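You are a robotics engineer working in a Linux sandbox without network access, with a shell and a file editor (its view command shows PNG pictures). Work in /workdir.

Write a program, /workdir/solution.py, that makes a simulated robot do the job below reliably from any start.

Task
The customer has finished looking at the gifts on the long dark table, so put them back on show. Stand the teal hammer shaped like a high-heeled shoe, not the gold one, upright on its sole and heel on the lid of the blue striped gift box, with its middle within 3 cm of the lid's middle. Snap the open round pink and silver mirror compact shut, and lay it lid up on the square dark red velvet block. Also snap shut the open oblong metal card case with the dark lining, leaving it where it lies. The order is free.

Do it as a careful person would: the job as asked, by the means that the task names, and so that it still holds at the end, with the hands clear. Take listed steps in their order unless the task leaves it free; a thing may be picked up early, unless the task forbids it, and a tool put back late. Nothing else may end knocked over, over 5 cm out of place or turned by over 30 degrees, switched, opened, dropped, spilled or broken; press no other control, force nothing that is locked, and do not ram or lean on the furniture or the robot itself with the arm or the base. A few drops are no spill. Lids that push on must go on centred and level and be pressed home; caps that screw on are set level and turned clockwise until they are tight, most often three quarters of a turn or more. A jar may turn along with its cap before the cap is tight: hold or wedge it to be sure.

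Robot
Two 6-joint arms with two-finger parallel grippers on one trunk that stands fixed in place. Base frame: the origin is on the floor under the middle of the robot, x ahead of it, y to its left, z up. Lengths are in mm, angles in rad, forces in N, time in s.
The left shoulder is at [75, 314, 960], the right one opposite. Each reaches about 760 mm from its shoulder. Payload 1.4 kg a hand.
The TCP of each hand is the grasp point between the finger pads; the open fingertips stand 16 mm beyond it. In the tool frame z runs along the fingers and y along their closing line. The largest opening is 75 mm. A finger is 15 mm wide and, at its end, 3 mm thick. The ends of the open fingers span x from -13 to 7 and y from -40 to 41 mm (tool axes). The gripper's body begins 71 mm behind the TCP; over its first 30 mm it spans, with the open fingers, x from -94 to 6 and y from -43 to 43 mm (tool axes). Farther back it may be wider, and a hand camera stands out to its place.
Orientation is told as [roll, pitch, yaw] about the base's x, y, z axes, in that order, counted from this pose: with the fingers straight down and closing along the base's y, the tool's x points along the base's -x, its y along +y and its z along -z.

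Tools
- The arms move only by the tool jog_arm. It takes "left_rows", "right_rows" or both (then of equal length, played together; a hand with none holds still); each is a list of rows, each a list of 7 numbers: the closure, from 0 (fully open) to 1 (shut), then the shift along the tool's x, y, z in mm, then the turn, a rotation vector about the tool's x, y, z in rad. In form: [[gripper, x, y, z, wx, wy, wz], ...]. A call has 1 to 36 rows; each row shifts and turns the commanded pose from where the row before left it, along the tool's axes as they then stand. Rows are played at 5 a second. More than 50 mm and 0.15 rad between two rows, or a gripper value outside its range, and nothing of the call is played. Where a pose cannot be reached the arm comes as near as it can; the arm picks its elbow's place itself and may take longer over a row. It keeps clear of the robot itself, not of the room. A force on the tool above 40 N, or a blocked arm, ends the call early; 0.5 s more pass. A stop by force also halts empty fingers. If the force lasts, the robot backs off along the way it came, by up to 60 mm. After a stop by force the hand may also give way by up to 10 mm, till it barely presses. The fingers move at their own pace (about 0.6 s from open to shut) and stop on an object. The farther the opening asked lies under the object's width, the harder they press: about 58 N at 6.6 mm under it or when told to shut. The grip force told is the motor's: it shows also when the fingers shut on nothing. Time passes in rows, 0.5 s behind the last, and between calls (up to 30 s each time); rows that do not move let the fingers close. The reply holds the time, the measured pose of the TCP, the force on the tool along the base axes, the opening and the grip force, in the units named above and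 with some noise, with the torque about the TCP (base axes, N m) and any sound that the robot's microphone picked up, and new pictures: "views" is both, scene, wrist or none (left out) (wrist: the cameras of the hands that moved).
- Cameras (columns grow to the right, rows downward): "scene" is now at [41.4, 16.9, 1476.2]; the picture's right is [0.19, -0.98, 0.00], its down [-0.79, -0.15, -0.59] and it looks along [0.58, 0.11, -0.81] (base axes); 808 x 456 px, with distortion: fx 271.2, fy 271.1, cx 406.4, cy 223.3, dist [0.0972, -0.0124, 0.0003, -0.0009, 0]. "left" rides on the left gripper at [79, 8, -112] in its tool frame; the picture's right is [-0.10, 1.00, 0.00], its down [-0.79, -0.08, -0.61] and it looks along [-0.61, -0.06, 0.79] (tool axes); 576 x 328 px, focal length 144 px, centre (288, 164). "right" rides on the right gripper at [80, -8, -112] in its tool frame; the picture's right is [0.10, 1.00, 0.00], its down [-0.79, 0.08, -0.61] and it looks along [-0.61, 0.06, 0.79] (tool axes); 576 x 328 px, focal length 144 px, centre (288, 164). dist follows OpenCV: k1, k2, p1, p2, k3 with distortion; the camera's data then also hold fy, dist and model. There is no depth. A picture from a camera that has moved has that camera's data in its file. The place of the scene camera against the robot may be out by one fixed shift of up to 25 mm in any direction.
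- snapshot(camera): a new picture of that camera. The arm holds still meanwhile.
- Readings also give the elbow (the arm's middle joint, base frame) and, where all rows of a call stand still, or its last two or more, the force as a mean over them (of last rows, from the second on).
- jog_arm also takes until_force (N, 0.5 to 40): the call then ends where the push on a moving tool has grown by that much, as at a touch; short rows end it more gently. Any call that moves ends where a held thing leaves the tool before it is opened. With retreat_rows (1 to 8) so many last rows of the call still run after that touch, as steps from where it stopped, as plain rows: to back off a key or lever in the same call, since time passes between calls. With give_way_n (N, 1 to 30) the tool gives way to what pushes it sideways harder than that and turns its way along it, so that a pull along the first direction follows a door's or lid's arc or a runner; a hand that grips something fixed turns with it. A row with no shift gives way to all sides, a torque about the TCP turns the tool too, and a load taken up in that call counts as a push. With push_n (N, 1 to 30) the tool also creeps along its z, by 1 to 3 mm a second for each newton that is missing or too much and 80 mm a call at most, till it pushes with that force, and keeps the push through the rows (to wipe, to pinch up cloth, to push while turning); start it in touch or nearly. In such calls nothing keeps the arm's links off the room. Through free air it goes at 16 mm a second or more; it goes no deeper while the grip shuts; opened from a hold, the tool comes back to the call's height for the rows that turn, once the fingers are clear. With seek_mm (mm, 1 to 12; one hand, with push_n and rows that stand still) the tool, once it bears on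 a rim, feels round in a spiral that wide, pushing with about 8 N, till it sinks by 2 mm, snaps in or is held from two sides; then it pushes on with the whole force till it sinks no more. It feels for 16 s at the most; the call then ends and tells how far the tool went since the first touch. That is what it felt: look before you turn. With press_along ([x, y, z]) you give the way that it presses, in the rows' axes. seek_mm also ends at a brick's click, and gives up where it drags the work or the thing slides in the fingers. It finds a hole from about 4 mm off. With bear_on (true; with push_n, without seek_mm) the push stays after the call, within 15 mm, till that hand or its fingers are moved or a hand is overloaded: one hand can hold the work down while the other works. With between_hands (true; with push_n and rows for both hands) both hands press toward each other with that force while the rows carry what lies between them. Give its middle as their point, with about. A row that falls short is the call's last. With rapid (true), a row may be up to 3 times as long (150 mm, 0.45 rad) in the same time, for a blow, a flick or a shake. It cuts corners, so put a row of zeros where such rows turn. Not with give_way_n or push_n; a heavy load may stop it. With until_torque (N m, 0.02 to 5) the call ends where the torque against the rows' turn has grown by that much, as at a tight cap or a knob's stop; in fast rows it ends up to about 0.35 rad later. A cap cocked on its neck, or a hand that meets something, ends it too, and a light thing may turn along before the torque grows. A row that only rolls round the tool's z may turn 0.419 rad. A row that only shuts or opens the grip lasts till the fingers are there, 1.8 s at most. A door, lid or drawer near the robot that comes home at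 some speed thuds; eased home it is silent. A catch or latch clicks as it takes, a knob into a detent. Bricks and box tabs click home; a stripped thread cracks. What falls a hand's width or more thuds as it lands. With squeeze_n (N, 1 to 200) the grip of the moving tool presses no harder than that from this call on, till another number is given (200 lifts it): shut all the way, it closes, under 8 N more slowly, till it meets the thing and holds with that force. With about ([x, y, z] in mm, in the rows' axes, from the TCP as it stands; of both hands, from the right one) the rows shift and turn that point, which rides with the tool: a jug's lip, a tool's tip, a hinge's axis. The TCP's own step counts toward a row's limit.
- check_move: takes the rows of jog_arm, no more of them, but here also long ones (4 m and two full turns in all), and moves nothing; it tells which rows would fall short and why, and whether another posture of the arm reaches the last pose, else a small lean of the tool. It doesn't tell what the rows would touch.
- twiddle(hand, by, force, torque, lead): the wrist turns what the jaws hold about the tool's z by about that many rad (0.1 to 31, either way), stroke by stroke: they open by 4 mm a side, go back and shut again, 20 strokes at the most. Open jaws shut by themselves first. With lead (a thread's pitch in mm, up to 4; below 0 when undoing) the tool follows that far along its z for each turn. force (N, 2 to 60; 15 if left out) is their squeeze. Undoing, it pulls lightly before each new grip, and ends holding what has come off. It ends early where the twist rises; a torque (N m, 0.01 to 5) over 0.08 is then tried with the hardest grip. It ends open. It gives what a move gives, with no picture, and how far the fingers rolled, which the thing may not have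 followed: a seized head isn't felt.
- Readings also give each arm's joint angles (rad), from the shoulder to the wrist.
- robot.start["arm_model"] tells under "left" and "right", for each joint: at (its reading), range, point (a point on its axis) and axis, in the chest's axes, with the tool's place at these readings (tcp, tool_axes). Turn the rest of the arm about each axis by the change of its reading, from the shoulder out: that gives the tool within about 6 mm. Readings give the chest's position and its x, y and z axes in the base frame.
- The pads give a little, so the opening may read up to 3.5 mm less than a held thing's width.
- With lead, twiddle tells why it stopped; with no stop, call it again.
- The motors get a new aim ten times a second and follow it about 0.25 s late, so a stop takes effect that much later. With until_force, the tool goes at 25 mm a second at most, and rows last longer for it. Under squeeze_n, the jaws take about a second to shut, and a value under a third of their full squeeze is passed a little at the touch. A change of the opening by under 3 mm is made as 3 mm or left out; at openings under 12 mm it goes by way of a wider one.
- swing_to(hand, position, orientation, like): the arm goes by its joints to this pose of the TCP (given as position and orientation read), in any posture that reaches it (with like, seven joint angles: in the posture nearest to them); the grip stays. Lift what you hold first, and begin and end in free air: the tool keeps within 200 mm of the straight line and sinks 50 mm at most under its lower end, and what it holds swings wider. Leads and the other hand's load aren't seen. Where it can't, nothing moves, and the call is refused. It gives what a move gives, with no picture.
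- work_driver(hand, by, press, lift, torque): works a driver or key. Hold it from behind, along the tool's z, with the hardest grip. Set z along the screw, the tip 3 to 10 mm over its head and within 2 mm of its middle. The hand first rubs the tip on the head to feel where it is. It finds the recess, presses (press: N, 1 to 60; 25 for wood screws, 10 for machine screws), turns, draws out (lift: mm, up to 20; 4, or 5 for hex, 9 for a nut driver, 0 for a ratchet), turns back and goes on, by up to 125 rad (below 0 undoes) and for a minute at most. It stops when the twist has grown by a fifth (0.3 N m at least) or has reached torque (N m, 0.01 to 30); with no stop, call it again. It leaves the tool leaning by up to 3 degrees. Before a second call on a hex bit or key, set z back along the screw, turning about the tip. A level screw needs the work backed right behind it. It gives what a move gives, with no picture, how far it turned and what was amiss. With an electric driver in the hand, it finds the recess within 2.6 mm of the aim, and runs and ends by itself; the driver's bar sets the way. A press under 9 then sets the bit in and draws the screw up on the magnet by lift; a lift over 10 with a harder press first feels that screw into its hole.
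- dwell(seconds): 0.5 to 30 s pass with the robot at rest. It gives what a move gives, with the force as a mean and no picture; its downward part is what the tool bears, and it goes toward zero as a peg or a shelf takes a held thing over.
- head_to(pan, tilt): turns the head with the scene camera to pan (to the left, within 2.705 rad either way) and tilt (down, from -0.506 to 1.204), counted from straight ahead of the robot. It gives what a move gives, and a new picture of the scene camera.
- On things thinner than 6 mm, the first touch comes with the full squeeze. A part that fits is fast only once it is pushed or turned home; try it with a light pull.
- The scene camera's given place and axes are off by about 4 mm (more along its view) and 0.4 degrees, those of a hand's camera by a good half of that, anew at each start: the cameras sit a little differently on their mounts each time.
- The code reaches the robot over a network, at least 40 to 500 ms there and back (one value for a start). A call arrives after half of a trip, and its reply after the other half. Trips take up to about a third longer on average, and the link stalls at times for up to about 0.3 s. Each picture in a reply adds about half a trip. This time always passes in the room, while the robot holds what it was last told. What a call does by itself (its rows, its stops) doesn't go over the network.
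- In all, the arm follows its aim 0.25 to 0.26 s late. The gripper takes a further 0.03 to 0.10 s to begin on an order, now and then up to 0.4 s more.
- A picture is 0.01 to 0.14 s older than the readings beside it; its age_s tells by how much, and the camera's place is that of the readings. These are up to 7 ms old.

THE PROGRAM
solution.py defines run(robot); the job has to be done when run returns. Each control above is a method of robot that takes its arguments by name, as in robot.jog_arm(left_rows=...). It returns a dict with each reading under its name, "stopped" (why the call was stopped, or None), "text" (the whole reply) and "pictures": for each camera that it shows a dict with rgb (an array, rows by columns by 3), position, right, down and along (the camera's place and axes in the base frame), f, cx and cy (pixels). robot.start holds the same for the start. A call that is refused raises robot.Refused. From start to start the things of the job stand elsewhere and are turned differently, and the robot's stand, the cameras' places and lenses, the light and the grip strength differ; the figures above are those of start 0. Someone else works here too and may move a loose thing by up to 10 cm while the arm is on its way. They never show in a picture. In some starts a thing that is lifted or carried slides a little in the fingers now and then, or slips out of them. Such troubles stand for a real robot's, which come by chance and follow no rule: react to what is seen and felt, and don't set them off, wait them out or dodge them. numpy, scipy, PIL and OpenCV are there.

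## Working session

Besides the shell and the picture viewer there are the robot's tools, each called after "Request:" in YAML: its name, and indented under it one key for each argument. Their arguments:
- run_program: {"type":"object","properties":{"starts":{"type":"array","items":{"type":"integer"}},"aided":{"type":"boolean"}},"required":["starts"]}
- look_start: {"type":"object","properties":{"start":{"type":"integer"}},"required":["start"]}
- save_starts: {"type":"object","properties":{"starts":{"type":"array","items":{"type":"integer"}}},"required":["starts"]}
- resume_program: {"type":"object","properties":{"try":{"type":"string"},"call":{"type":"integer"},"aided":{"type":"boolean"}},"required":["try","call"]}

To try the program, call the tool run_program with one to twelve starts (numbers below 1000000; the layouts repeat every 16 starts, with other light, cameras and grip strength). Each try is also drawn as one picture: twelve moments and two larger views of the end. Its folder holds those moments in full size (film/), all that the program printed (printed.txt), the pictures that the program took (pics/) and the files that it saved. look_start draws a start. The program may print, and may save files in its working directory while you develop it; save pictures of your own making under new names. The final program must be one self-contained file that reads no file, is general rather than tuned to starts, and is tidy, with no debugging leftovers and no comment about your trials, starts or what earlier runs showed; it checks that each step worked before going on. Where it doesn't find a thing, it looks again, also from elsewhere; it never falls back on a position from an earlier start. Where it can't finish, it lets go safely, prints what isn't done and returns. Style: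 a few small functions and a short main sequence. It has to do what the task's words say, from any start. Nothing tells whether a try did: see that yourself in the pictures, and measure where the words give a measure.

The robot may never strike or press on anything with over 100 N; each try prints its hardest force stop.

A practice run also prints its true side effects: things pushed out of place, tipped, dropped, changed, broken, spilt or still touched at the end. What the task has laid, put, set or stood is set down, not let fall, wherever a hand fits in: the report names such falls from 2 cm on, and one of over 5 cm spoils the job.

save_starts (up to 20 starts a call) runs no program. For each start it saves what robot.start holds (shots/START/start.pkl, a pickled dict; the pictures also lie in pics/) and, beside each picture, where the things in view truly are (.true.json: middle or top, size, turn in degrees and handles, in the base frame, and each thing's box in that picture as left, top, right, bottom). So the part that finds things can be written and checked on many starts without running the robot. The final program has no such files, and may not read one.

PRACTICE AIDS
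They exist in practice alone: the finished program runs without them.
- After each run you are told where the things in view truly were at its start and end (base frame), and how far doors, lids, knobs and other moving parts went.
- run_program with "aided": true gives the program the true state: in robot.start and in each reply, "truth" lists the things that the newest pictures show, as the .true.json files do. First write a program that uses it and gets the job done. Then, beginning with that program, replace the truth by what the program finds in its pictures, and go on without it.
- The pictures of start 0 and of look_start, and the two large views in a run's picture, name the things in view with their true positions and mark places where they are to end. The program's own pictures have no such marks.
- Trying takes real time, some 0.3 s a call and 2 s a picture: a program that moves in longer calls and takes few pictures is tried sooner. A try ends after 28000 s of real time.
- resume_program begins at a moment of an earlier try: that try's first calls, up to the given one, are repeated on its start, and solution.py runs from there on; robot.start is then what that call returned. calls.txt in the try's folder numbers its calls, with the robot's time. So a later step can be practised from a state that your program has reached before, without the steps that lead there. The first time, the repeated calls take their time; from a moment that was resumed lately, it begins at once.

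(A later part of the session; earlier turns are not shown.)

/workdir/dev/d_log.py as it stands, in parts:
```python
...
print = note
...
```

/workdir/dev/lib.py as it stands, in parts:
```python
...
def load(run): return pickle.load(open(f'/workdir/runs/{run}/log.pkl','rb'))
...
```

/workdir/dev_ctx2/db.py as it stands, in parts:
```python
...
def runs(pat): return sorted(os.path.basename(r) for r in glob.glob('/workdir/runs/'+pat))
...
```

View /workdir/v/a.png

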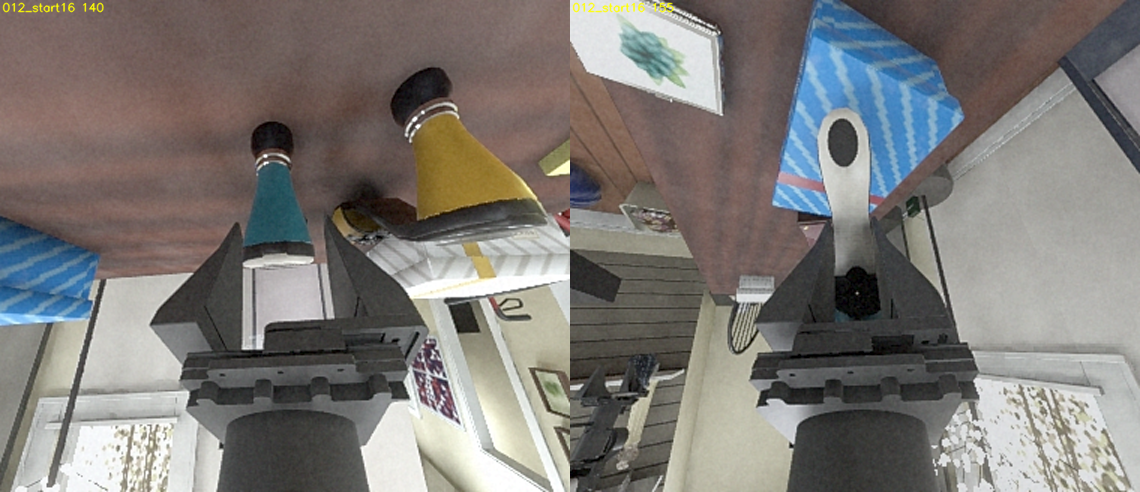

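```bash
cd /workdir/dev; cat > ti.py <<'E'
import db;from lib import *
from scipy.spatial.transform import Rotation as Rot
for r in [x for p in sys.argv[1:] for x in db.runs(p)]:
    L=load(r);out=[];held=False
    for i,(n,k,o) in enumerate(L):
        side='left' if 'left_rows' in k else 'right'
        if side+'_rows' not in k: continue
        w=o[side+'_width'];p=np.array(o[side+'_position']);h=[t for t in o.get('truth',[]) if t['name']=='shoe hammer' and np.linalg.norm(t['centre']-p)<60]
        if 18<w<34 and o[side+'_finger_force']>15 and h:
            t=h[0]
            if not held:
                g=(p-t['centre'])@Rot.from_euler('z',t['yaw'],degrees=True).as_matrix()+[0,0,38]
                out.append(f"\n{r} F{o[side+'_finger_force']:.0f} w{w} at {g.round()} pitch {np.degrees(o[side+'_orientation'][1]):.0f}:")
            held=True;out.append(str(t['tilt']))
        elif w>34 or w<10: held=False
    print(*out,end='')
E
python3 ti.py '010*' '011*' '012*'
```

```text
010_start10 F60 w29.0 at [-25.  -2.  51.] pitch -40: 0 0 9 10 10 10 
010_start10 F60 w28.8 at [-19.  -7.  58.] pitch -46: 0 4 9 12 12 13 19 18 16 15 15 14 14 15 14 15 15 15 12 10 8 7 4 2 1 1 1 1
010_start11 F55 w26.5 at [-28.   0.  60.] pitch -63: 0 3 4 4 4 3 2 3 1 1 1 2 3 1 1 1 2 1 1 0 1 1 1 1 1 0
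010_start3 F56 w28.3 at [-28.  -3.  42.] pitch -59: 0 1 0 1 
010_start3 F56 w27.7 at [-30.  -3.  45.] pitch -60: 1 3 2 2 1 1 1 1 1 1 1 1 1 1 1 1 1 1 2 2
010_start4 F56 w28.1 at [-30.   0.  53.] pitch -56: 0 2 3 3 1 1 3 0 0 1 1 1 1 1 1 2 1 1
010_start8 F50 w28.6 at [-30.   1.  46.] pitch -37: 0 5 13 19 35 33 32 31 31 80 82 82 82 82 82 82 82 82 82 82 82 82 82 82 82
010_start9 F54 w27.9 at [-39.   2.  39.] pitch -39: 1 3 2 1 1 2 0 1 0 0 0 0 0 1 0 0 0 0 0
011_start11 F55 w28.3 at [-32.   1.  58.] pitch -63: 0 2 1 0 1 4 2 2 3 3 2 2 2 1 3 3 3 4 4 4
011_start12 F60 w28.1 at [-29.  -2.  47.] pitch -37: 0 1 7 8 11 9 8 10 10 9 9 9 9 8 7 6 4 4 3 3
011_start13 F56 w28.2 at [-31.  -3.  57.] pitch -63: 0 1 1 1 2 3 4 5 4 4 4 4 5 5 5 6 6 5
011_start14 F53 w27.6 at [-34.  -1.  42.] pitch -41: 1 2 3 1 
011_start14 F53 w27.8 at [-29.  -0.  42.] pitch -41: 1 2 3 2 1 1 1 3 1 1 1 1 1 1 1 1 1 1 1
011_start15 F58 w27.2 at [-28.  -2.  46.] pitch -36: 1 3 2 1 1 1 2 2 1 1 1 2 2 1 1 1 1 1 1
011_start3 F55 w27.7 at [-30.  -1.  41.] pitch -59: 1 2 2 2 2 2 2 1 2 2 2 2 2 2 2 2 2 2
011_start8 F50 w28.2 at [-30.  -1.  47.] pitch -38: 0 1 17 18 35 35 34 33 33 51 54 54 54 55 55 40 39 39 39 37 36 33 28 1 1 1 0 0
012_start16 F58 w28.4 at [-30.   3.  48.] pitch -31: 0 1 13 19 29 29 29 28 72 75 74 75 75 65 65 65 64 62 60 56 63
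012_start17 F56 w27.5 at [-38.  -4.  36.] pitch -34: 1 3 1 1 2 2 1 4 3 2 2 2 1 1 2 2 2 2 2 2
012_start18 F57 w27.5 at [-28.   0.  34.] pitch -44: 0 3 3 2 1 1 1 2 1 1 1 0 1 1 1 2 2 2
012_start20 F57 w28.5 at [-27.  -0.  54.] pitch -57: 0 0 0 1 3 4 4 5 5 4 4 5 4 4 5 5 5 6 6 6 6 6 6 6 5 4
012_start21 F50 w27.8 at [-30.  -5.  29.] pitch -49: 0 2 3 2 0 0 0 3 1 1 1 1 1 1 2 2 2
012_start22 F58 w28.5 at [-24.  -2.  48.] pitch -49: 0 1 1 2 5 4 3 3 4 4 4 4 4 4 5 4 3 3
012_start23 F52 w27.7 at [-30.  -4.  39.] pitch -33: 1 0 1 2 4 4 4 5 4 4 4 4 5 5 4 2 1 1
012_start28 F60 w28.1 at [-29.  -0.  47.] pitch -36: 0 2 10 10 14 15 15 15 15 15 15 14 13 12 11 10 9 
012_start28 F60 w27.8 at [-30.   0.  52.] pitch -42: 0 3 2 2 1 1 1 1 0 0 0 0 1 1 1 1 1 1 1 1
012_start29 F56 w27.5 at [-34.  -3.  59.] pitch -63: 0 3 3 2 1 2 1 2 1 1 1 1 1 1 1 1 1 1 0 1 1 1 1 1
012_start31 F58 w27.7 at [-35.  -3.  43.] pitch -35: 1 3 1 1 1 1 1 4 2 2 2 1 1 1 2 1 1 1 2 2
```

```bash
cd /workdir/dev && ls && wc -l p_*.py && cat p_geom.py p_things.py
```

```text
c1.py
c2.py
c3.py
c4.py
calib.pkl
calib.py
calib2.py
cam.py
cams003.pkl
colstat.py
cs.py
d_log.py
data.py
db.py
dv.sh
e1.py
e2.py
e3.py
ev.py
exp_base.py
hm.py
inh.py
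kin.py
lay.py
lib.py
mk.sh
mont.py
mv.py
ortho.py
ortho2.py
ov.py
p_arm.py
p_geom.py
p_see.py
p_task.py
p_things.py
reach.py
sl.py
t1.py
t10.py
t11.py
t12.py
t2.py
t3.py
t4.py
t5.py
t6.py
t7.py
t8.py
t9.py
t_hand.py
t_head.py
t_tab.py
ti.py
tr.py
tune.py
tune2.py
vp.py
w.py
w2.py
x1.py
x2.py
x3.py
z.py
  236 p_arm.py
   58 p_geom.py
  266 p_see.py
  369 p_task.py
  122 p_things.py
 1051 total
"""Put the gifts back on show: shut the card case and the compact, stand the teal
shoe hammer on the blue gift box and lay the compact on the velvet block.

Things are found by matching small solid models against colour maps, first in the head
camera and then from close by in a hand camera.  Lengths are in mm, angles in degrees
unless they are called rad.
"""
from copy import copy
from dataclasses import dataclass, replace
from itertools import product

import cv2
import numpy as np
from scipy.spatial.transform import Rotation

UP = np.array([0.0, 0.0, 1.0])
FINGERS_DOWN = np.diag([-1.0, 1.0, -1.0])
TABLE_TOP = 760.0       # the table's height; each arm refines it by touch
WORK_DISTANCE = 570.0   # this far ahead of the robot there is table
HALO = 7.0              # width of the band round a model that must not look like it
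FINGERTIP = 16.0        # how far the fingertips stand beyond the TCP
FULL_OPENING = 75.0


# ---------------------------------------------------------------- geometry

def turn(rotvec):
    return Rotation.from_rotvec(rotvec).as_matrix()


def rotvec_of(matrix):
    return Rotation.from_matrix(matrix).as_rotvec()


def about_z(angle):
    return turn(np.radians(angle) * UP)


def unit(v):
    return v / np.linalg.norm(v, axis=-1, keepdims=True)


def tool_axes(heading, tilt):
    """Fingers leaning by tilt from straight down toward heading, and closing level."""
    return about_z(heading) @ turn([0, -np.radians(tilt), 0]) @ FINGERS_DOWN


def block(xs, ys, zs):
    return np.array(list(product(xs, ys, zs)), float)


def disc(x, radius, *heights):
    a = np.linspace(0, 2 * np.pi, 24, endpoint=False)
    return np.vstack([np.c_[x + radius * np.cos(a), radius * np.sin(a), np.full(24, z)] for z in heights])


def ramp(value, zero, one):
    return np.clip((value - zero) / (one - zero), 0, 1)


# ---------------------------------------------------------------- the things
# A model is a list of convex parts, (colour, corner points).  Its origin is the middle of
# its footprint; x runs from heel to toe, or from the hinge to the catch.

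SOLE = [(-83, 77, 6), (-74, 75, 14), (-62, 71, 15), (-50, 66, 14), (-34, 56, 12), (-20, 42, 13),
        (-5, 27, 15), (10, 15, 18), (25, 7, 23)]                                              # x, top, half width
TOE = [(14, 10, 32, 20), (30, 1, 30, 23), (50, 0, 25, 21), (70, 1, 19, 14), (84, 6, 14, 3)]   # x, low, high, half width
HEEL = [(0, 10), (2, 11.5), (15, 9.5), (23, 7), (65, 15)]                                     # z, radius
WAIST = np.array([-33.0, 0, 45])                        # where the hammer is held
FEET = np.array([[-67.0, 0, 0], [45, 0, 0]])            # where it stands
HINGES = {"compact": np.array([-27.0, 0, 7]), "case": np.array([-34.0, 0, 10])}
LID_OPEN = 100.0
LID_THICKNESS = 6.0
BOX_HEIGHT = 73.0
BLOCK_HEIGHT = 30.0


def shoe_parts(colour, insole):
    def strips(sections, low, high, share=1.0):
        cuts = [block([x], [-w * share, w * share], [z + low, z + high]) for x, z, w in sections]
        return [np.vstack(pair) for pair in zip(cuts, cuts[1:])]
    toe = [np.vstack([block([x], [-w, w], [low, (low + high) / 2]), block([x], [-w / 2, w / 2], [high])])
           for x, low, high, w in TOE]
    heel = [disc(-67, radius, z) for z, radius in HEEL]
    return ([(insole, strip) for strip in strips(SOLE, -2.5, 0)]
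            + [("dark", strip) for strip in strips(SOLE, -8, -2.5)]
            + [("other", strip) for strip in strips(SOLE[1:4], 0, 0.5, 0.5)]
            + [(colour, np.vstack(pair)) for pair in zip(toe, toe[1:])] + [("mirror", disc(22, 17, 35))]
            + [("black", np.vstack(heel[:3])), ("mirror", np.vstack(heel[2:4])), (colour, np.vstack(heel[3:]))])


def lid_parts(kind, angle, parts):
    swing = turn([0, -np.radians(angle), 0])
    return [(colour, points @ swing.T + HINGES[kind]) for colour, points in parts]


def compact_parts(angle):
    lid = [("mirror", disc(27, 27, 0, 5)), ("mirror" if angle else "bright", disc(27, 25.5, 5, 7)),
           ("metal", block([54, 59], [-6, 6], [-1, 3]))] + [("rose", disc(27, 9, 7.5))] * (angle < LID_OPEN)
    return [("other", disc(0, 27, 0, 5)), ("metal" if angle else "other", disc(0, 27, 6))] + lid_parts("compact", angle, lid)


def case_parts(angle):
    lid = [("other", block([0, 65], [-47, 47], [0, 3])), ("bright", block([0, 65], [-47, 47], [3, 6])),
           ("metal", block([65, 68], [-47, 47], [0, 6]))]
    return ([("metal", block([-34, 34], [-47, 47], [0, 10])), ("lining", block([-30, 30], [-43, 43], [9, 10]))]
            + lid_parts("case", angle, lid))


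def box_parts(colour, half_length, height):
    return [(colour, block([4 - half_length, half_length - 4], [-55, 55], [0, height - 20])),
            (colour, block([-half_length, half_length], [-59, 59], [height - 20, height]))]


def gift_box_parts():
    return box_parts("blue", 84, BOX_HEIGHT) + [("ribbon", block([26, 39], [-59, 59], [BOX_HEIGHT])),
                                                ("label", block([-46, -17], [-36, -22], [BOX_HEIGHT]))]


def velvet_parts():
    """The velvet has come up at the corner toward +x and +y, and its tack with it."""
    flap = np.array([[0, 46, 31], [46, 0, 31], [46, 46, 39.0]])
    tacks = [disc(0, 4.2, 32) + corner for corner in block([-36.5, 36.5], [-36.5, 36.5], [0])[:3]]
    return ([("dark", block([-50, 50], [-50, 50], [0, 29])), ("velvet", block([-46, 46], [-46, 46], [BLOCK_HEIGHT])),
             ("velvet", flap)] + [("tack", tack) for tack in tacks + [disc(0, 5.7, 38) + [35, 35, 0]]])


MODELS = {
    "teal hammer": lambda _: shoe_parts("teal", "white"),
    "gold hammer": lambda _: shoe_parts("gold", "other"),
    "blue box": lambda _: gift_box_parts(),
    "white box": lambda _: box_parts("white", 79, 65),
    "velvet block": lambda _: velvet_parts(),
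    "compact": compact_parts,
    "case": case_parts,
}
KEY_COLOUR = {"teal hammer": "teal", "gold hammer": "gold", "blue box": "blue", "white box": "white",
              "velvet block": "velvet", "compact": "metal", "case": "metal"}
LIDS = {"case": (0.0, 50.0, LID_OPEN), "compact": (0.0, 50.0, LID_OPEN)}
SYMMETRY = {"white box": 180, "velvet block": 90}
LIKE_TURNS = {"velvet block": 90, "compact": 15}


@dataclass
class Thing:
    kind: str
    at: np.ndarray
    yaw: float = 0.0
    lid: float = 0.0
    score: float = 0.0    # how much of the picture it explained
    fit: float = 0.0      # how well the picture bore the model out, 1 at best
    shown: float = 0.0    # the share of it that was in sight
    close: bool = False   # whether it has been looked at from close by

    @property
    def axes(self):
        return about_z(self.yaw)

    @property
    def middle(self):
        return self.at + UP * self.bounds()[1] / 2

    def place(self, points):
        return points @ self.axes.T + self.at

    def parts(self):
        return MODELS[self.kind](self.lid)

    def solids(self):
        return [self.place(points) for _, points in self.parts()]

    def bounds(self):
        points = np.vstack([points for _, points in self.parts()])
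        return points.min(0), points.max(0)

    def distance(self, points):
        """Distance of the points from the boxes round the parts."""
        local = (points - self.at) @ self.axes
        return np.min([np.linalg.norm(local - np.clip(local, p.min(0), p.max(0)), axis=-1)
                       for _, p in self.parts()], 0)
```

```bash
cd /workdir/dev && cat p_see.py
```

```text
# ---------------------------------------------------------------- seeing

class View:
    """A picture and its camera.  Solids that hide part of it can be masked out."""

    def __init__(self, picture, table=None):
        self.rgb, self.table = picture["rgb"], table
        self.at = np.array(picture["position"], float)
        self.axes = np.array([picture["right"], picture["down"], picture["along"]], float).T
        self.focal = np.array([picture["f"], picture.get("fy", picture["f"])])
        self.centre = np.array([picture["cx"], picture["cy"]]) - 0.5
        self.dist = np.array(picture.get("dist", np.zeros(5)), float)
        self.free = np.ones(self.rgb.shape[:2], np.uint8)
        log = np.log(cv2.GaussianBlur(self.rgb.astype(np.float32), (0, 0), 0.7) + 8)
        self.colour = np.dstack([log.mean(2), log[..., 0] - log[..., 1], log[..., 2] - log[..., 1]])

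    def project(self, points):
        local = (points - self.at) @ self.axes
        xy = local[..., :2] / np.maximum(local[..., 2:], 1e-3)
        r2 = np.minimum((xy ** 2).sum(-1, keepdims=True), 5)
        k1, k2, p1, p2, k3 = self.dist
        xy = xy * (1 + r2 * (k1 + r2 * (k2 + r2 * k3)) + 2 * xy @ [[p2], [p1]]) + r2 * [p2, p1]
        return np.clip(xy * self.focal + self.centre, -1e4, 1e4)

    def rays(self, pixels):
        xy = cv2.undistortPoints(((pixels - self.centre) / self.focal)[:, None], np.eye(3), self.dist)
        return unit(np.c_[xy[:, 0], np.ones(len(xy))] @ self.axes.T)

    def without(self, solids, margin=3):
        """The view with convex solids masked out."""
        view = copy(self)
        view.free = self.free.copy()
        for points in solids:
            if ((points - self.at) @ self.axes[:, 2]).min() > 1:
                outline = cv2.convexHull(np.int32(self.project(points)))
                cv2.fillConvexPoly(view.free, outline, 0)
                cv2.polylines(view.free, [outline], True, 0, 2 * margin)
        return view

    def sample(self, points):
        """Colours at a grid of points, and which of the points can be seen."""
        pixels = self.project(points).astype(np.float32)
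        return (cv2.remap(self.colour, pixels, None, cv2.INTER_LINEAR, borderMode=cv2.BORDER_REPLICATE),
                cv2.remap(self.free, pixels, None, cv2.INTER_NEAREST) > 0)

    def edges(self):
        """The planes through the camera and each straight edge, and the edges' lengths."""
        grey = 255 * (cv2.cvtColor(self.rgb, cv2.COLOR_RGB2GRAY) / 255) ** 0.6
        ends = cv2.createLineSegmentDetector().detect(grey.astype(np.uint8))[0].reshape(-1, 2, 2).astype(float)
        length = np.linalg.norm(ends[:, 0] - ends[:, 1], axis=1)
        columns, rows = np.int32(ends.mean(1)).T
        keep = (length > 14) & (self.free[rows, columns] > 0)
        return unit(np.cross(self.rays(ends[keep, 0]), self.rays(ends[keep, 1]))), length[keep]


def alignment(normals, length, frames):
    """How much edge length runs along the axes of each of the frames."""
    off = np.abs(normals @ frames).min(-1)
    return (np.exp(-0.5 * (off / 0.012) ** 2) * length).sum(-1)


class Table:
    """The table top, as a band across the room, found in a head picture."""

    def __init__(self, view):
        frames = turn(np.outer(np.radians(np.arange(-45, 45, 0.2)), UP))
        self.axes = frames[alignment(*view.edges(), frames).argmax()]
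        depths = np.arange(150.0, 1000.0, 3)
        profile = np.median(view.sample(self.grid(depths, np.linspace(-450, 450, 90)))[0], 0)
        self.usual = np.median(profile[abs(depths - WORK_DISTANCE) < 100], 0)
        edge = (abs(profile - self.usual) > [0.3, 0.09, 0.09]).any(1)
        self.near = depths[edge & (depths < WORK_DISTANCE)].max(initial=depths[0])
        self.far = depths[edge & (depths > WORK_DISTANCE)].min(initial=depths[-1])
        self.middle = self.axes @ [(self.near + self.far) / 2, 0, TABLE_TOP]

    def grid(self, depths, widths):
        return np.dstack(np.broadcast_arrays(depths, widths[:, None], TABLE_TOP)) @ self.axes.T

    def inside(self, points):
        """How far the points lie from the nearer edge; below zero off the table."""
        return (self.far - self.near) / 2 - abs((points - self.middle) @ self.axes[:, 0])

    def colour(self, view, near):
        """The colour of the top as it looks near a place."""
        colour, seen = view.sample(self.grid(np.linspace(self.near + 25, self.far - 25, 40),
                                             near @ self.axes[:, 1] + np.linspace(-250, 250, 60)))
        seen &= (abs(colour - self.usual) < [0.9, 0.2, 0.17]).all(2)
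        return np.median(colour[seen], 0) if seen.sum() > 20 else self.usual

    def backdrop(self, view, rays, colour):
        """Which of the rays pass the far edge and show the colour of the wall behind it."""
        ground = view.at + rays * (TABLE_TOP - view.at[2]) / np.minimum(rays[..., 2:], -1e-3)
        across = np.median(ground @ self.axes[:, 1]) + np.linspace(-250, 250, 30)
        wall, seen = view.sample(self.grid(self.far + np.linspace(20, 200, 20), across))
        like_wall = (abs(colour - np.median(wall[seen], 0)) < [0.22, 0.07, 0.07]).all(2) if seen.any() else False
        return like_wall & (ground @ self.axes[:, 0] > self.far - 15)


def camera_skew(view, room):
    """The small turn of a camera that lines the edges in its picture up with the room."""
    normals, length = view.edges()
    steps = np.radians(np.arange(-9.0, 9.1))
    turns = turn(block(steps, steps, steps))
    skew = turns[alignment(normals, length, turns.transpose(0, 2, 1) @ room).argmax()]
    noise = np.hypot(0.002, 1.3 * length ** -1.5)
    for slack in (0.01, 0.006, 0.003, 0, 0):
        turned = normals @ skew.T
        along = room.T[np.abs(turned @ room).argmin(1)]
        off, variance = (turned * along).sum(1), noise ** 2 + slack ** 2
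        slope = np.cross(turned, along)
        weighted = slope.T / variance / (1 + off ** 2 / variance / 2) ** 2
        skew = turn(-np.linalg.solve(weighted @ slope + 100 * np.eye(3), weighted @ off)) @ skew
    return rotvec_of(skew)


INLAYS = ("tack", "ribbon", "label")        # drawn over the rest of a model
WEIGHTS = {"mirror": 0.6, "other": 0.2, "dark": 0.3, "rose": 3, "ribbon": 3, "label": 4}
HALO_WEIGHTS = {"compact": 1.4}             # keeps a small pale thing off a large one


def evidence(colour):
    """For each model colour, a map from -1 (speaks against it) to 1 (shows it).

    The colours come as lightness, redness and blueness, counted from the table's.
    """
    light, red, blue = colour.transpose(2, 0, 1)
    odd = np.maximum.reduce([ramp(light, 0.2, 0.5), ramp(light, -0.5, -0.9), ramp(red, -0.07, -0.17),
                             ramp(red, 0.1, 0.25), ramp(abs(blue), 0.05, 0.13)])
    plain = ramp(red, -0.5, -0.35) * ramp(red, 0.1, 0) * ramp(abs(blue), 0.25, 0.15)
    cold = ramp(red, -0.3, -0.48)
    greenish = ramp(blue + 0.35 * red, 0.04, -0.02)
    shows = {
        "metal": np.maximum(odd * plain, ramp(light, -0.7, -1.1)),
        "bright": ramp(light, 0.15, 0.45) * (1 - cold) * ramp(blue, -0.25, -0.15),
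        "white": ramp(light, 0.45, 0.85) * plain,
        "black": ramp(light, -0.3, -0.7) * (1 - cold),
        "teal": cold * greenish * ramp(blue, -0.1, 0),
        "blue": cold * (1 - greenish) * ramp(light, -0.5, -0.1),
        "gold": ramp(blue, -0.2, -0.35) * ramp(red, -0.17, -0.1) * ramp(light, -0.2, 0.1),
        "lining": ramp(blue, 0.06, 0.14) * ramp(red, 0, -0.06) * (1 - cold) * ramp(light, 0.7, 0.4),
        "velvet": ramp(blue, 0.04, 0.1) * ramp(red, -0.14, -0.06),
    }
    maps = {name: 2 * value - 1 + 0.5 * odd * (1 - value) for name, value in shows.items()}
    maps["tack"] = 2 * np.maximum(ramp(blue, 0.04, -0.04), ramp(light, 0.7, 1.0)) - 1
    maps["rose"] = WEIGHTS["rose"] * (2 * ramp(red, -0.16, -0.04) * ramp(light, 0.25, 0.5) - 1)
    maps["ribbon"] = WEIGHTS["ribbon"] * maps["velvet"]
    maps["label"] = WEIGHTS["label"] * maps["white"]
    maps["mirror"] = odd * (1 - 0.7 * cold) - 0.4
    maps["other"] = 0.6 * odd - 0.4
    maps["dark"] = 0.6 * ramp(light, -0.1, -0.45) - 0.3 - 0.5 * shows["velvet"]
    return maps


class Patch:
    """What a pinhole camera at the view's place would see looking straight at a thing."""

    def __init__(self, view, thing, reach, grain, normal=UP):
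        low, high = thing.bounds()
        self.eye, along = view.at, thing.middle - view.at
        right = unit(np.cross(along, view.axes[:, 1]))
        self.axes = np.column_stack([right, np.cross(unit(along), right), unit(along)])
        self.focal = np.linalg.norm(along) / grain
        self.half = int((np.linalg.norm(np.maximum(high, -low) * [1, 1, 0.5]) * 1.25 + HALO) / grain)
        self.reach = int(np.ceil(reach / grain))
        self.halo = np.ones((2 * int(np.ceil(HALO / grain)) + 1,) * 2, np.uint8)
        steps = np.arange(-self.half - self.reach, self.half + self.reach + 1)
        rays = self.ray(np.dstack(np.meshgrid(steps, steps)))
        colour, self.seen = view.sample(self.eye + rays)
        wall = view.table.backdrop(view, rays, colour)
        colour -= view.table.colour(view, thing.at)
        bare = self.seen & (abs(colour) < [0.4, 0.15, 0.1]).all(2)
        if bare.mean() > 0.1:
            colour -= np.median(colour[bare], 0)
        if KEY_COLOUR[thing.kind] == "metal":
            colour[wall] = 0
        self.maps = {name: np.float32(value * self.seen) for name, value in evidence(colour).items()}
        self.spill = np.maximum(self.maps[KEY_COLOUR[thing.kind]], 0) * HALO_WEIGHTS.get(thing.kind, 1)
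        rays = rays[self.half:-self.half, self.half:-self.half]
        self.shifts = rays / np.maximum(rays @ normal / (along @ normal), 1e-3)[..., None] - along
        self.barred = (np.linalg.norm(self.shifts, axis=2) > reach) | (view.table.inside(thing.at + self.shifts) < 0)

    def ray(self, offset):
        return offset @ self.axes[:, :2].T + self.focal * self.axes[:, 2]

    def draw(self, thing):
        """One silhouette for each colour of the model."""
        parts = [(colour, (thing.place(points) - self.eye) @ self.axes) for colour, points in thing.parts()]
        colours = sorted({colour for colour, _ in parts})
        canvas = np.zeros((2 * self.half + 1,) * 2, np.uint8)
        for colour, points in sorted(parts, key=lambda part: (part[0] in INLAYS, -np.linalg.norm(part[1].mean(0)))):
            pixels = self.focal * points[:, :2] / np.maximum(points[:, 2:], 10) + self.half
            cv2.fillConvexPoly(canvas, cv2.convexHull(np.int32(16 * pixels)), colours.index(colour) + 1, shift=4)
        return {colour: np.float32(canvas == i + 1) for i, colour in enumerate(colours)}

    def match(self, thing):
        """The thing, slid to where it explains most of the picture."""
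        shapes = self.draw(thing)
        whole = sum(shapes.values())
        halo = cv2.dilate(whole, self.halo) - whole
        score = sum(cv2.matchTemplate(self.maps[colour], shape, cv2.TM_CCORR) for colour, shape in shapes.items())
        score -= cv2.matchTemplate(self.spill, halo, cv2.TM_CCORR)
        score[self.barred] -= 1e5
        best = np.unravel_index(score.argmax(), score.shape)
        worth = sum(shape * WEIGHTS.get(colour, 1) for colour, shape in shapes.items()) + 1e-6
        shown = (worth * self.seen[best[0]:, best[1]:][:len(worth), :len(worth)]).sum()
        return replace(thing, at=thing.at + self.shifts[best].round(6), score=score[best],
                       fit=score[best] / max(shown, 0.8 * worth.sum()), shown=shown / worth.sum())


def best(things):
    return max(things, key=lambda thing: thing.score)


def fittest(things):
    return max(things, key=lambda thing: thing.fit)


def best_match(view, variants, reach, grain, normal=UP):
    patch = Patch(view, variants[0], reach, grain, normal)
    if patch.barred.all() or patch.maps[KEY_COLOUR[variants[0].kind]].max() < 0.3:
        variants = variants[:1]
    return best(patch.match(variant) for variant in variants)


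def refine(view, thing, reach=14):
    """Shift and turn a thing on its level till it matches best."""
    for reach, span, grain in ((reach, 12, 2.5), (10, 8, 1.8), (5, 3, 1.2), (3, 1.5, 0.8)):
        variants = [replace(thing, yaw=thing.yaw + span * k) for k in (0, -0.5, 0.5, -1, 1)]
        thing = best_match(view, variants, reach, grain)
    return thing


def refine_across(view, thing):
    """Shift a thing across the line of sight till it matches best."""
    for reach, grain in ((20, 2.0), (10, 1.2), (6, 1.0), (4, 0.8), (3, 0.8)):
        thing = best_match(view, [thing], reach, grain, unit(thing.middle - view.at))
    return thing


def refine_range(view, thing):
    """Place a thing that is seen from close by from its size, whatever its level."""
    for reach, span, grain in [(8, 16, 1.8)] * 3 + [(5, 8, 1.2), (3, 4, 0.8), (2, 2, 0.8)]:
        ray = unit(thing.middle - view.at)
        variants = [replace(thing, at=thing.at + ray * span * k, yaw=thing.yaw + span * j / 4)
                    for k, j in product((0, -0.5, 0.5, -1, 1), (0, -1, 1))]
        thing = best_match(view, variants, reach, grain, ray)
    return thing


def refine_turn(view, thing):
    """Choose between the turns of a thing that differ only in its small parts."""
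    yaws = thing.yaw + np.arange(0, 360, LIKE_TURNS.get(thing.kind, 360))
    return best_match(view, [replace(thing, yaw=yaw) for yaw in yaws], 4, 0.8)


def search(view, guess, reach, swivel=180):
    """The best match for a thing within reach (x, y) of a guess, and within swivel of its yaw."""
    tile = np.linalg.norm(guess.at - view.at) / 12
    xs, ys = (2 * tile * (np.arange(n) - (n - 1) / 2) for n in np.ceil(np.broadcast_to(reach, 2) / tile))
    swivel = min(swivel, SYMMETRY.get(guess.kind, 360) / 2)
    yaws = guess.yaw + np.arange(-swivel, swivel + 1, 15.0)
    found = [best_match(view, [replace(guess, at=guess.at + shift, yaw=yaw) for yaw in yaws], 1.5 * tile, 3.5)
             for shift in block(xs, ys, [0])]
    return best(refine(view, thing) for thing in sorted(found, key=lambda thing: -thing.score)[:3])
```

```bash
cd /workdir/dev && cat p_arm.py
```

```text
# ---------------------------------------------------------------- the arms
# A pose is (position, axes) of the tool as it truly stands.  The readings are turned from
# that by a few degrees; joint offsets learnt from the hand's pictures make up for it.

CAMERA = np.array([79.0, 0, -112])      # in the tool frame
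LEVER = 200.0                           # mm that a rad weighs in the inverse kinematics


def hand_solids(opening):
    def finger(side):
        return np.vstack([block(xs, side * (opening / 2 + np.array([0, width])), [z]) for xs, width, z in
                          (([-5, 1], 2, FINGERTIP), ([-13, 7], 7, -8), ([-55, 6], 24, -71))])
    return [finger(1), finger(-1), block([-94, 6], [-48, 48], [-101, -71]), block([-74, -15], [-30, 30], [-170, -101])]


def outline(solids):
    """Points along the lines between the corners of convex solids, some 6 mm apart."""
    shares = np.linspace(0, 1, 9)[:, None, None, None]
    points = np.vstack([(shares * s[:, None] + (1 - shares) * s).reshape(-1, 3) for s in solids])
    return points[np.unique(np.round(points / 14), axis=0, return_index=True)[1]]


def raised(pose, height):
    """The pose higher up, and a little drawn back if the fingers lean, which eases the reach."""
    return pose[0] + height * (UP - pose[1][:, 2] * [0.5, 0.5, 0]), pose[1]


class Trouble(Exception):
    """A step can't be carried on as it stands."""


class Arm:
    def __init__(self, robot, side):
        self.robot, self.side, self.reply = robot, side, robot.start
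        model = {name: np.array(value, float) for name, value in robot.start["arm_model"][side].items()}
        chest, chest_axes = np.array(robot.start["chest position"]), np.array(robot.start["chest axes"])
        self.used = model["axis"].any(1)
        self.rest, self.limits = model["at"][self.used], model["range"][self.used].T
        self.pivots = model["point"][self.used] @ chest_axes + chest
        self.hinges = unit(model["axis"][self.used] @ chest_axes)
        self.tcp, self.tool = model["tcp"] @ chest_axes + chest, turn(rotvec_of((model["tool_axes"] @ chest_axes).T))
        self.sightings, self.offsets = [], np.zeros(len(self.rest))
        self.rise = 0.0         # true height less read height
        self.opening = FULL_OPENING
        self.load = []          # the parts of a held thing, in the tool frame
        self.heard = ""
        self.setbacks = 0       # how often the present step has gone wrong

    def read(self, name):
        return np.array(self.reply[f"{self.side}_{name}"], float)

    @property
    def joints(self):
        return self.read("joint angles")[self.used]

    @property
    def position(self):
        return self.read("position") + self.rise * UP

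    @property
    def read_axes(self):
        return Rotation.from_euler("xyz", self.read("orientation")).as_matrix() @ FINGERS_DOWN

    @property
    def axes(self):
        return self.skew(self.joints) @ self.read_axes

    def bearing(self, point):
        x, y, _ = point - self.pivots[0]
        return np.degrees(np.arctan2(y, x))

    def chain(self, joints):
        """Position, axes as read, and Jacobian of the tool for each row of joint angles."""
        rot, shift, hinges, pivots = np.eye(3)[None].repeat(len(joints), 0), 0, [], []
        for hinge, pivot, angle in zip(self.hinges, self.pivots, (joints - self.rest).T):
            hinges.append(rot @ hinge)
            pivots.append(rot @ pivot + shift)
            rot = rot @ turn(np.outer(angle, hinge))
            shift = pivots[-1] - rot @ pivot
        tcp, hinges = rot @ self.tcp + shift, np.stack(hinges, 2)
        sweeps = np.cross(hinges, tcp[..., None] - np.stack(pivots, 2), axis=1)
        return tcp + self.rise * UP, rot @ self.tool, np.concatenate([sweeps, hinges], 1)

    def skew(self, joints):
        return turn(self.chain(joints[None])[2][0, 3:] @ self.offsets)

    def solve(self, positions, axes):
        """Joint angles for many poses at once, and how far each is missed."""
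        joints, weights = np.tile(self.rest, (len(positions), 1)), np.repeat([1, LEVER], 3)
        for _ in range(40):
            tcp, tool, jacobian = self.chain(joints)
            tool = turn(jacobian[:, 3:] @ self.offsets) @ tool
            miss = np.c_[positions - tcp, rotvec_of(axes @ tool.transpose(0, 2, 1))] * weights
            slope = jacobian.transpose(0, 2, 1) * weights
            step = np.linalg.solve(slope @ slope.transpose(0, 2, 1) + 100 * np.eye(6), slope @ miss[..., None])[..., 0]
            joints = np.clip(joints + step / np.maximum(1, abs(step).max(1, keepdims=True) / 0.4), *self.limits)
        return joints, np.linalg.norm(miss, axis=1)

    def strain(self, positions, axes):
        """A cost for poses with a stretched elbow or a joint near its end; infinite beyond reach."""
        joints, miss = self.solve(positions, axes)
        room = np.minimum(joints - self.limits[0], self.limits[1] - joints).min(1)
        return np.where(miss < 2, 100 * ramp(joints[:, 2], 1.2, 0.3) ** 2 + 40 * ramp(room, 0.35, 0) ** 2, np.inf)

    def clearance(self, positions, axes, things, opening):
        """The least distance from the hand and its load to the things, for each pose."""
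        solids = hand_solids(opening) + [block([6, 94], [-22, 22], [-127, -97]), *self.load]
        points = positions[:, None] + outline(solids) @ axes.transpose(0, 2, 1)
        least = np.full(len(points), 60.0)
        for thing in things:
            near = np.linalg.norm(points - thing.at, axis=2) < 180
            gaps = np.full(near.shape, np.inf)
            gaps[near] = thing.distance(points[near])
            least = np.minimum(least, gaps.min(1))
        return least

    def look(self, table):
        """A view from the hand's camera, set right by the room's edges."""
        self.play([(self.position, self.read_axes)], views="wrist")
        solids = [s @ self.read_axes.T + self.read("position") for s in hand_solids(self.read("width")) + self.load]
        view = View(self.reply["pictures"][self.side], table).without(solids)
        self.sightings.append((self.chain(self.joints[None])[2][0, 3:], camera_skew(view, table.axes)))
        slopes, skews = (np.array(column) for column in zip(*self.sightings))
        trust = fresh = 0.9 ** np.arange(len(skews))[::-1]
        for _ in range(8):
            self.offsets = np.linalg.solve(np.einsum("n,nij,nik->jk", trust, slopes, slopes) + 0.01 * np.eye(6),
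                                           np.einsum("n,nij,ni->j", trust, slopes, skews))
            trust = fresh / (1 + ((skews - slopes @ self.offsets) ** 2).sum(1) / 0.015 ** 2)
        view.at = self.position + self.skew(self.joints) @ (view.at - self.read("position"))
        view.axes = self.skew(self.joints) @ view.axes
        return view

    def gauge_height(self, view, thing):
        """Learn the hand's true height from how large a thing looks; gives the thing's place by that."""
        ranged = refine_range(view, thing)
        error = ranged.at[2] - thing.at[2]
        if abs(self.rise - error) > 22:
            return thing
        self.rise -= error
        view.at[2] -= error
        return replace(ranged, at=np.r_[ranged.at[:2], thing.at[2]])

    def play(self, path, **options):
        """Go through a list of (position, axes as read), counted from the present reading."""
        rows, closure = [], 1 - self.opening / FULL_OPENING
        for (here, axes), (there, next_axes) in zip([(self.position, self.read_axes)] + path, path):
            rows.append([float(v) for v in (closure, *(there - here) @ axes, *rotvec_of(axes.T @ next_axes))])
        for first in range(0, len(rows), 36):
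            self.reply = self.robot.jog_arm(**{f"{self.side}_rows": rows[first:first + 36]}, **options)
            self.heard += str(self.reply.get("heard", ""))
            if self.load and self.read("width") < 8:
                self.load = []
                raise Trouble("it slipped out of the fingers")
            if self.reply["stopped"]:
                break

    def line(self, start, end, pace):
        """Poses from one pose to another, with a soft start and end."""
        shift, spin = end[0] - start[0], rotvec_of(end[1] @ start[1].T)
        count = int(1.6 * max(np.linalg.norm(shift) / pace, np.linalg.norm(spin) / 0.1)) + 1
        shares = (1 - np.cos(np.linspace(0, np.pi, count + 1)[1:])) / 2
        return [(start[0] + s * shift, turn(s * spin) @ start[1]) for s in shares]

    def glide(self, position, axes, pace=20, share=1.0):
        """Go straight toward a pose, by a share of the way, and let the arm come to rest."""
        start = self.position, self.read_axes
        spin = rotvec_of(axes @ self.axes.T)
        path = self.line(start, (start[0] + share * (position - start[0]), turn(share * spin) @ start[1]), pace)
        self.play(path + path[-1:])

    def move(self, position, axes, pace=20, within=2.0):
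        """Go straight to a pose and take out what the soft joints leave."""
        for share in (1, 0.8, 0.7, 0.7, 0.7):
            self.glide(position, axes, pace, share)
            miss = max(np.linalg.norm(position - self.position), 100 * np.linalg.norm(rotvec_of(axes @ self.axes.T)))
            if miss < within or self.reply["stopped"]:
                break
        if miss > within + 10:
            raise Trouble("the hand can't get there")

    def travel(self, position, axes, things):
        """Go by the joints to a pose in free air, rising first as far as the things demand."""
        goal = self.solve(position[None], axes[None])[0][0]
        for _ in range(3):
            count = int(1.6 * abs(goal - self.joints).max() / 0.08) + 2
            shares = (1 - np.cos(np.linspace(0, np.pi, count)))[:, None] / 2
            points, tools, _ = self.chain(self.joints + shares * (goal - self.joints))
            points += (1 - shares) * (self.position - points[0])
            for height in min(self.position[2], position[2]) + np.arange(0, 200, 10):
                points[:, 2] = np.maximum(points[:, 2], height)
                if self.clearance(points, self.skew(goal) @ tools, things, self.opening).min() > 34:
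                    break
            if points[0, 2] > self.position[2] + 6:
                self.move(points[0], self.axes, pace=25, within=12)
            poses = [(self.position, self.read_axes)] + list(zip(points, tools))[1:]
            self.play([pose for a, b in zip(poses, poses[1:]) for pose in self.line(a, b, 70)])
            if np.linalg.norm(self.position - points[-1]) < 40:
                return self.move(position, axes, within=4)
        raise Trouble("the arm can't get there")

    def grip(self, opening, **options):
        self.opening = opening
        self.play([(self.position, self.read_axes)] * 2, **options)

    def let_go(self):
        """Let the load settle between barely parted fingers, then open them and rise."""
        if self.load:
            self.load, width = [], self.read("width")
            self.grip(width + 6)
            self.grip(np.clip(width + 18, 55, FULL_OPENING))
        self.withdraw()

    def withdraw(self):
        self.glide(*raised((self.position, self.axes), 65))
        self.grip(FULL_OPENING)

    def touch_down(self, position, axes, beyond):
        """Sink toward a pose till something bears the hand, and rest there lightly.

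        Gives the height of the touch over the pose, or None if there was none so far past it.
        """
        if self.position[2] > position[2] + 16:
            self.glide(position + 12 * UP, axes, pace=10)
        lag = 0.0
        while (height := self.position[2] - position[2]) > -beyond:
            if lag > 7 + np.clip(height, 0, 10):
                self.glide(self.position + lag * UP, self.axes)
                return height
            if lag < 3:
                self.glide(np.r_[position[:2], self.position[2] - 4 / 0.7], axes, share=0.7)
            else:
                self.glide(self.position - 4 * UP, self.axes)
            lag = max(0.0, lag + 3.5 - (position[2] + height - self.position[2]))
        return None
```

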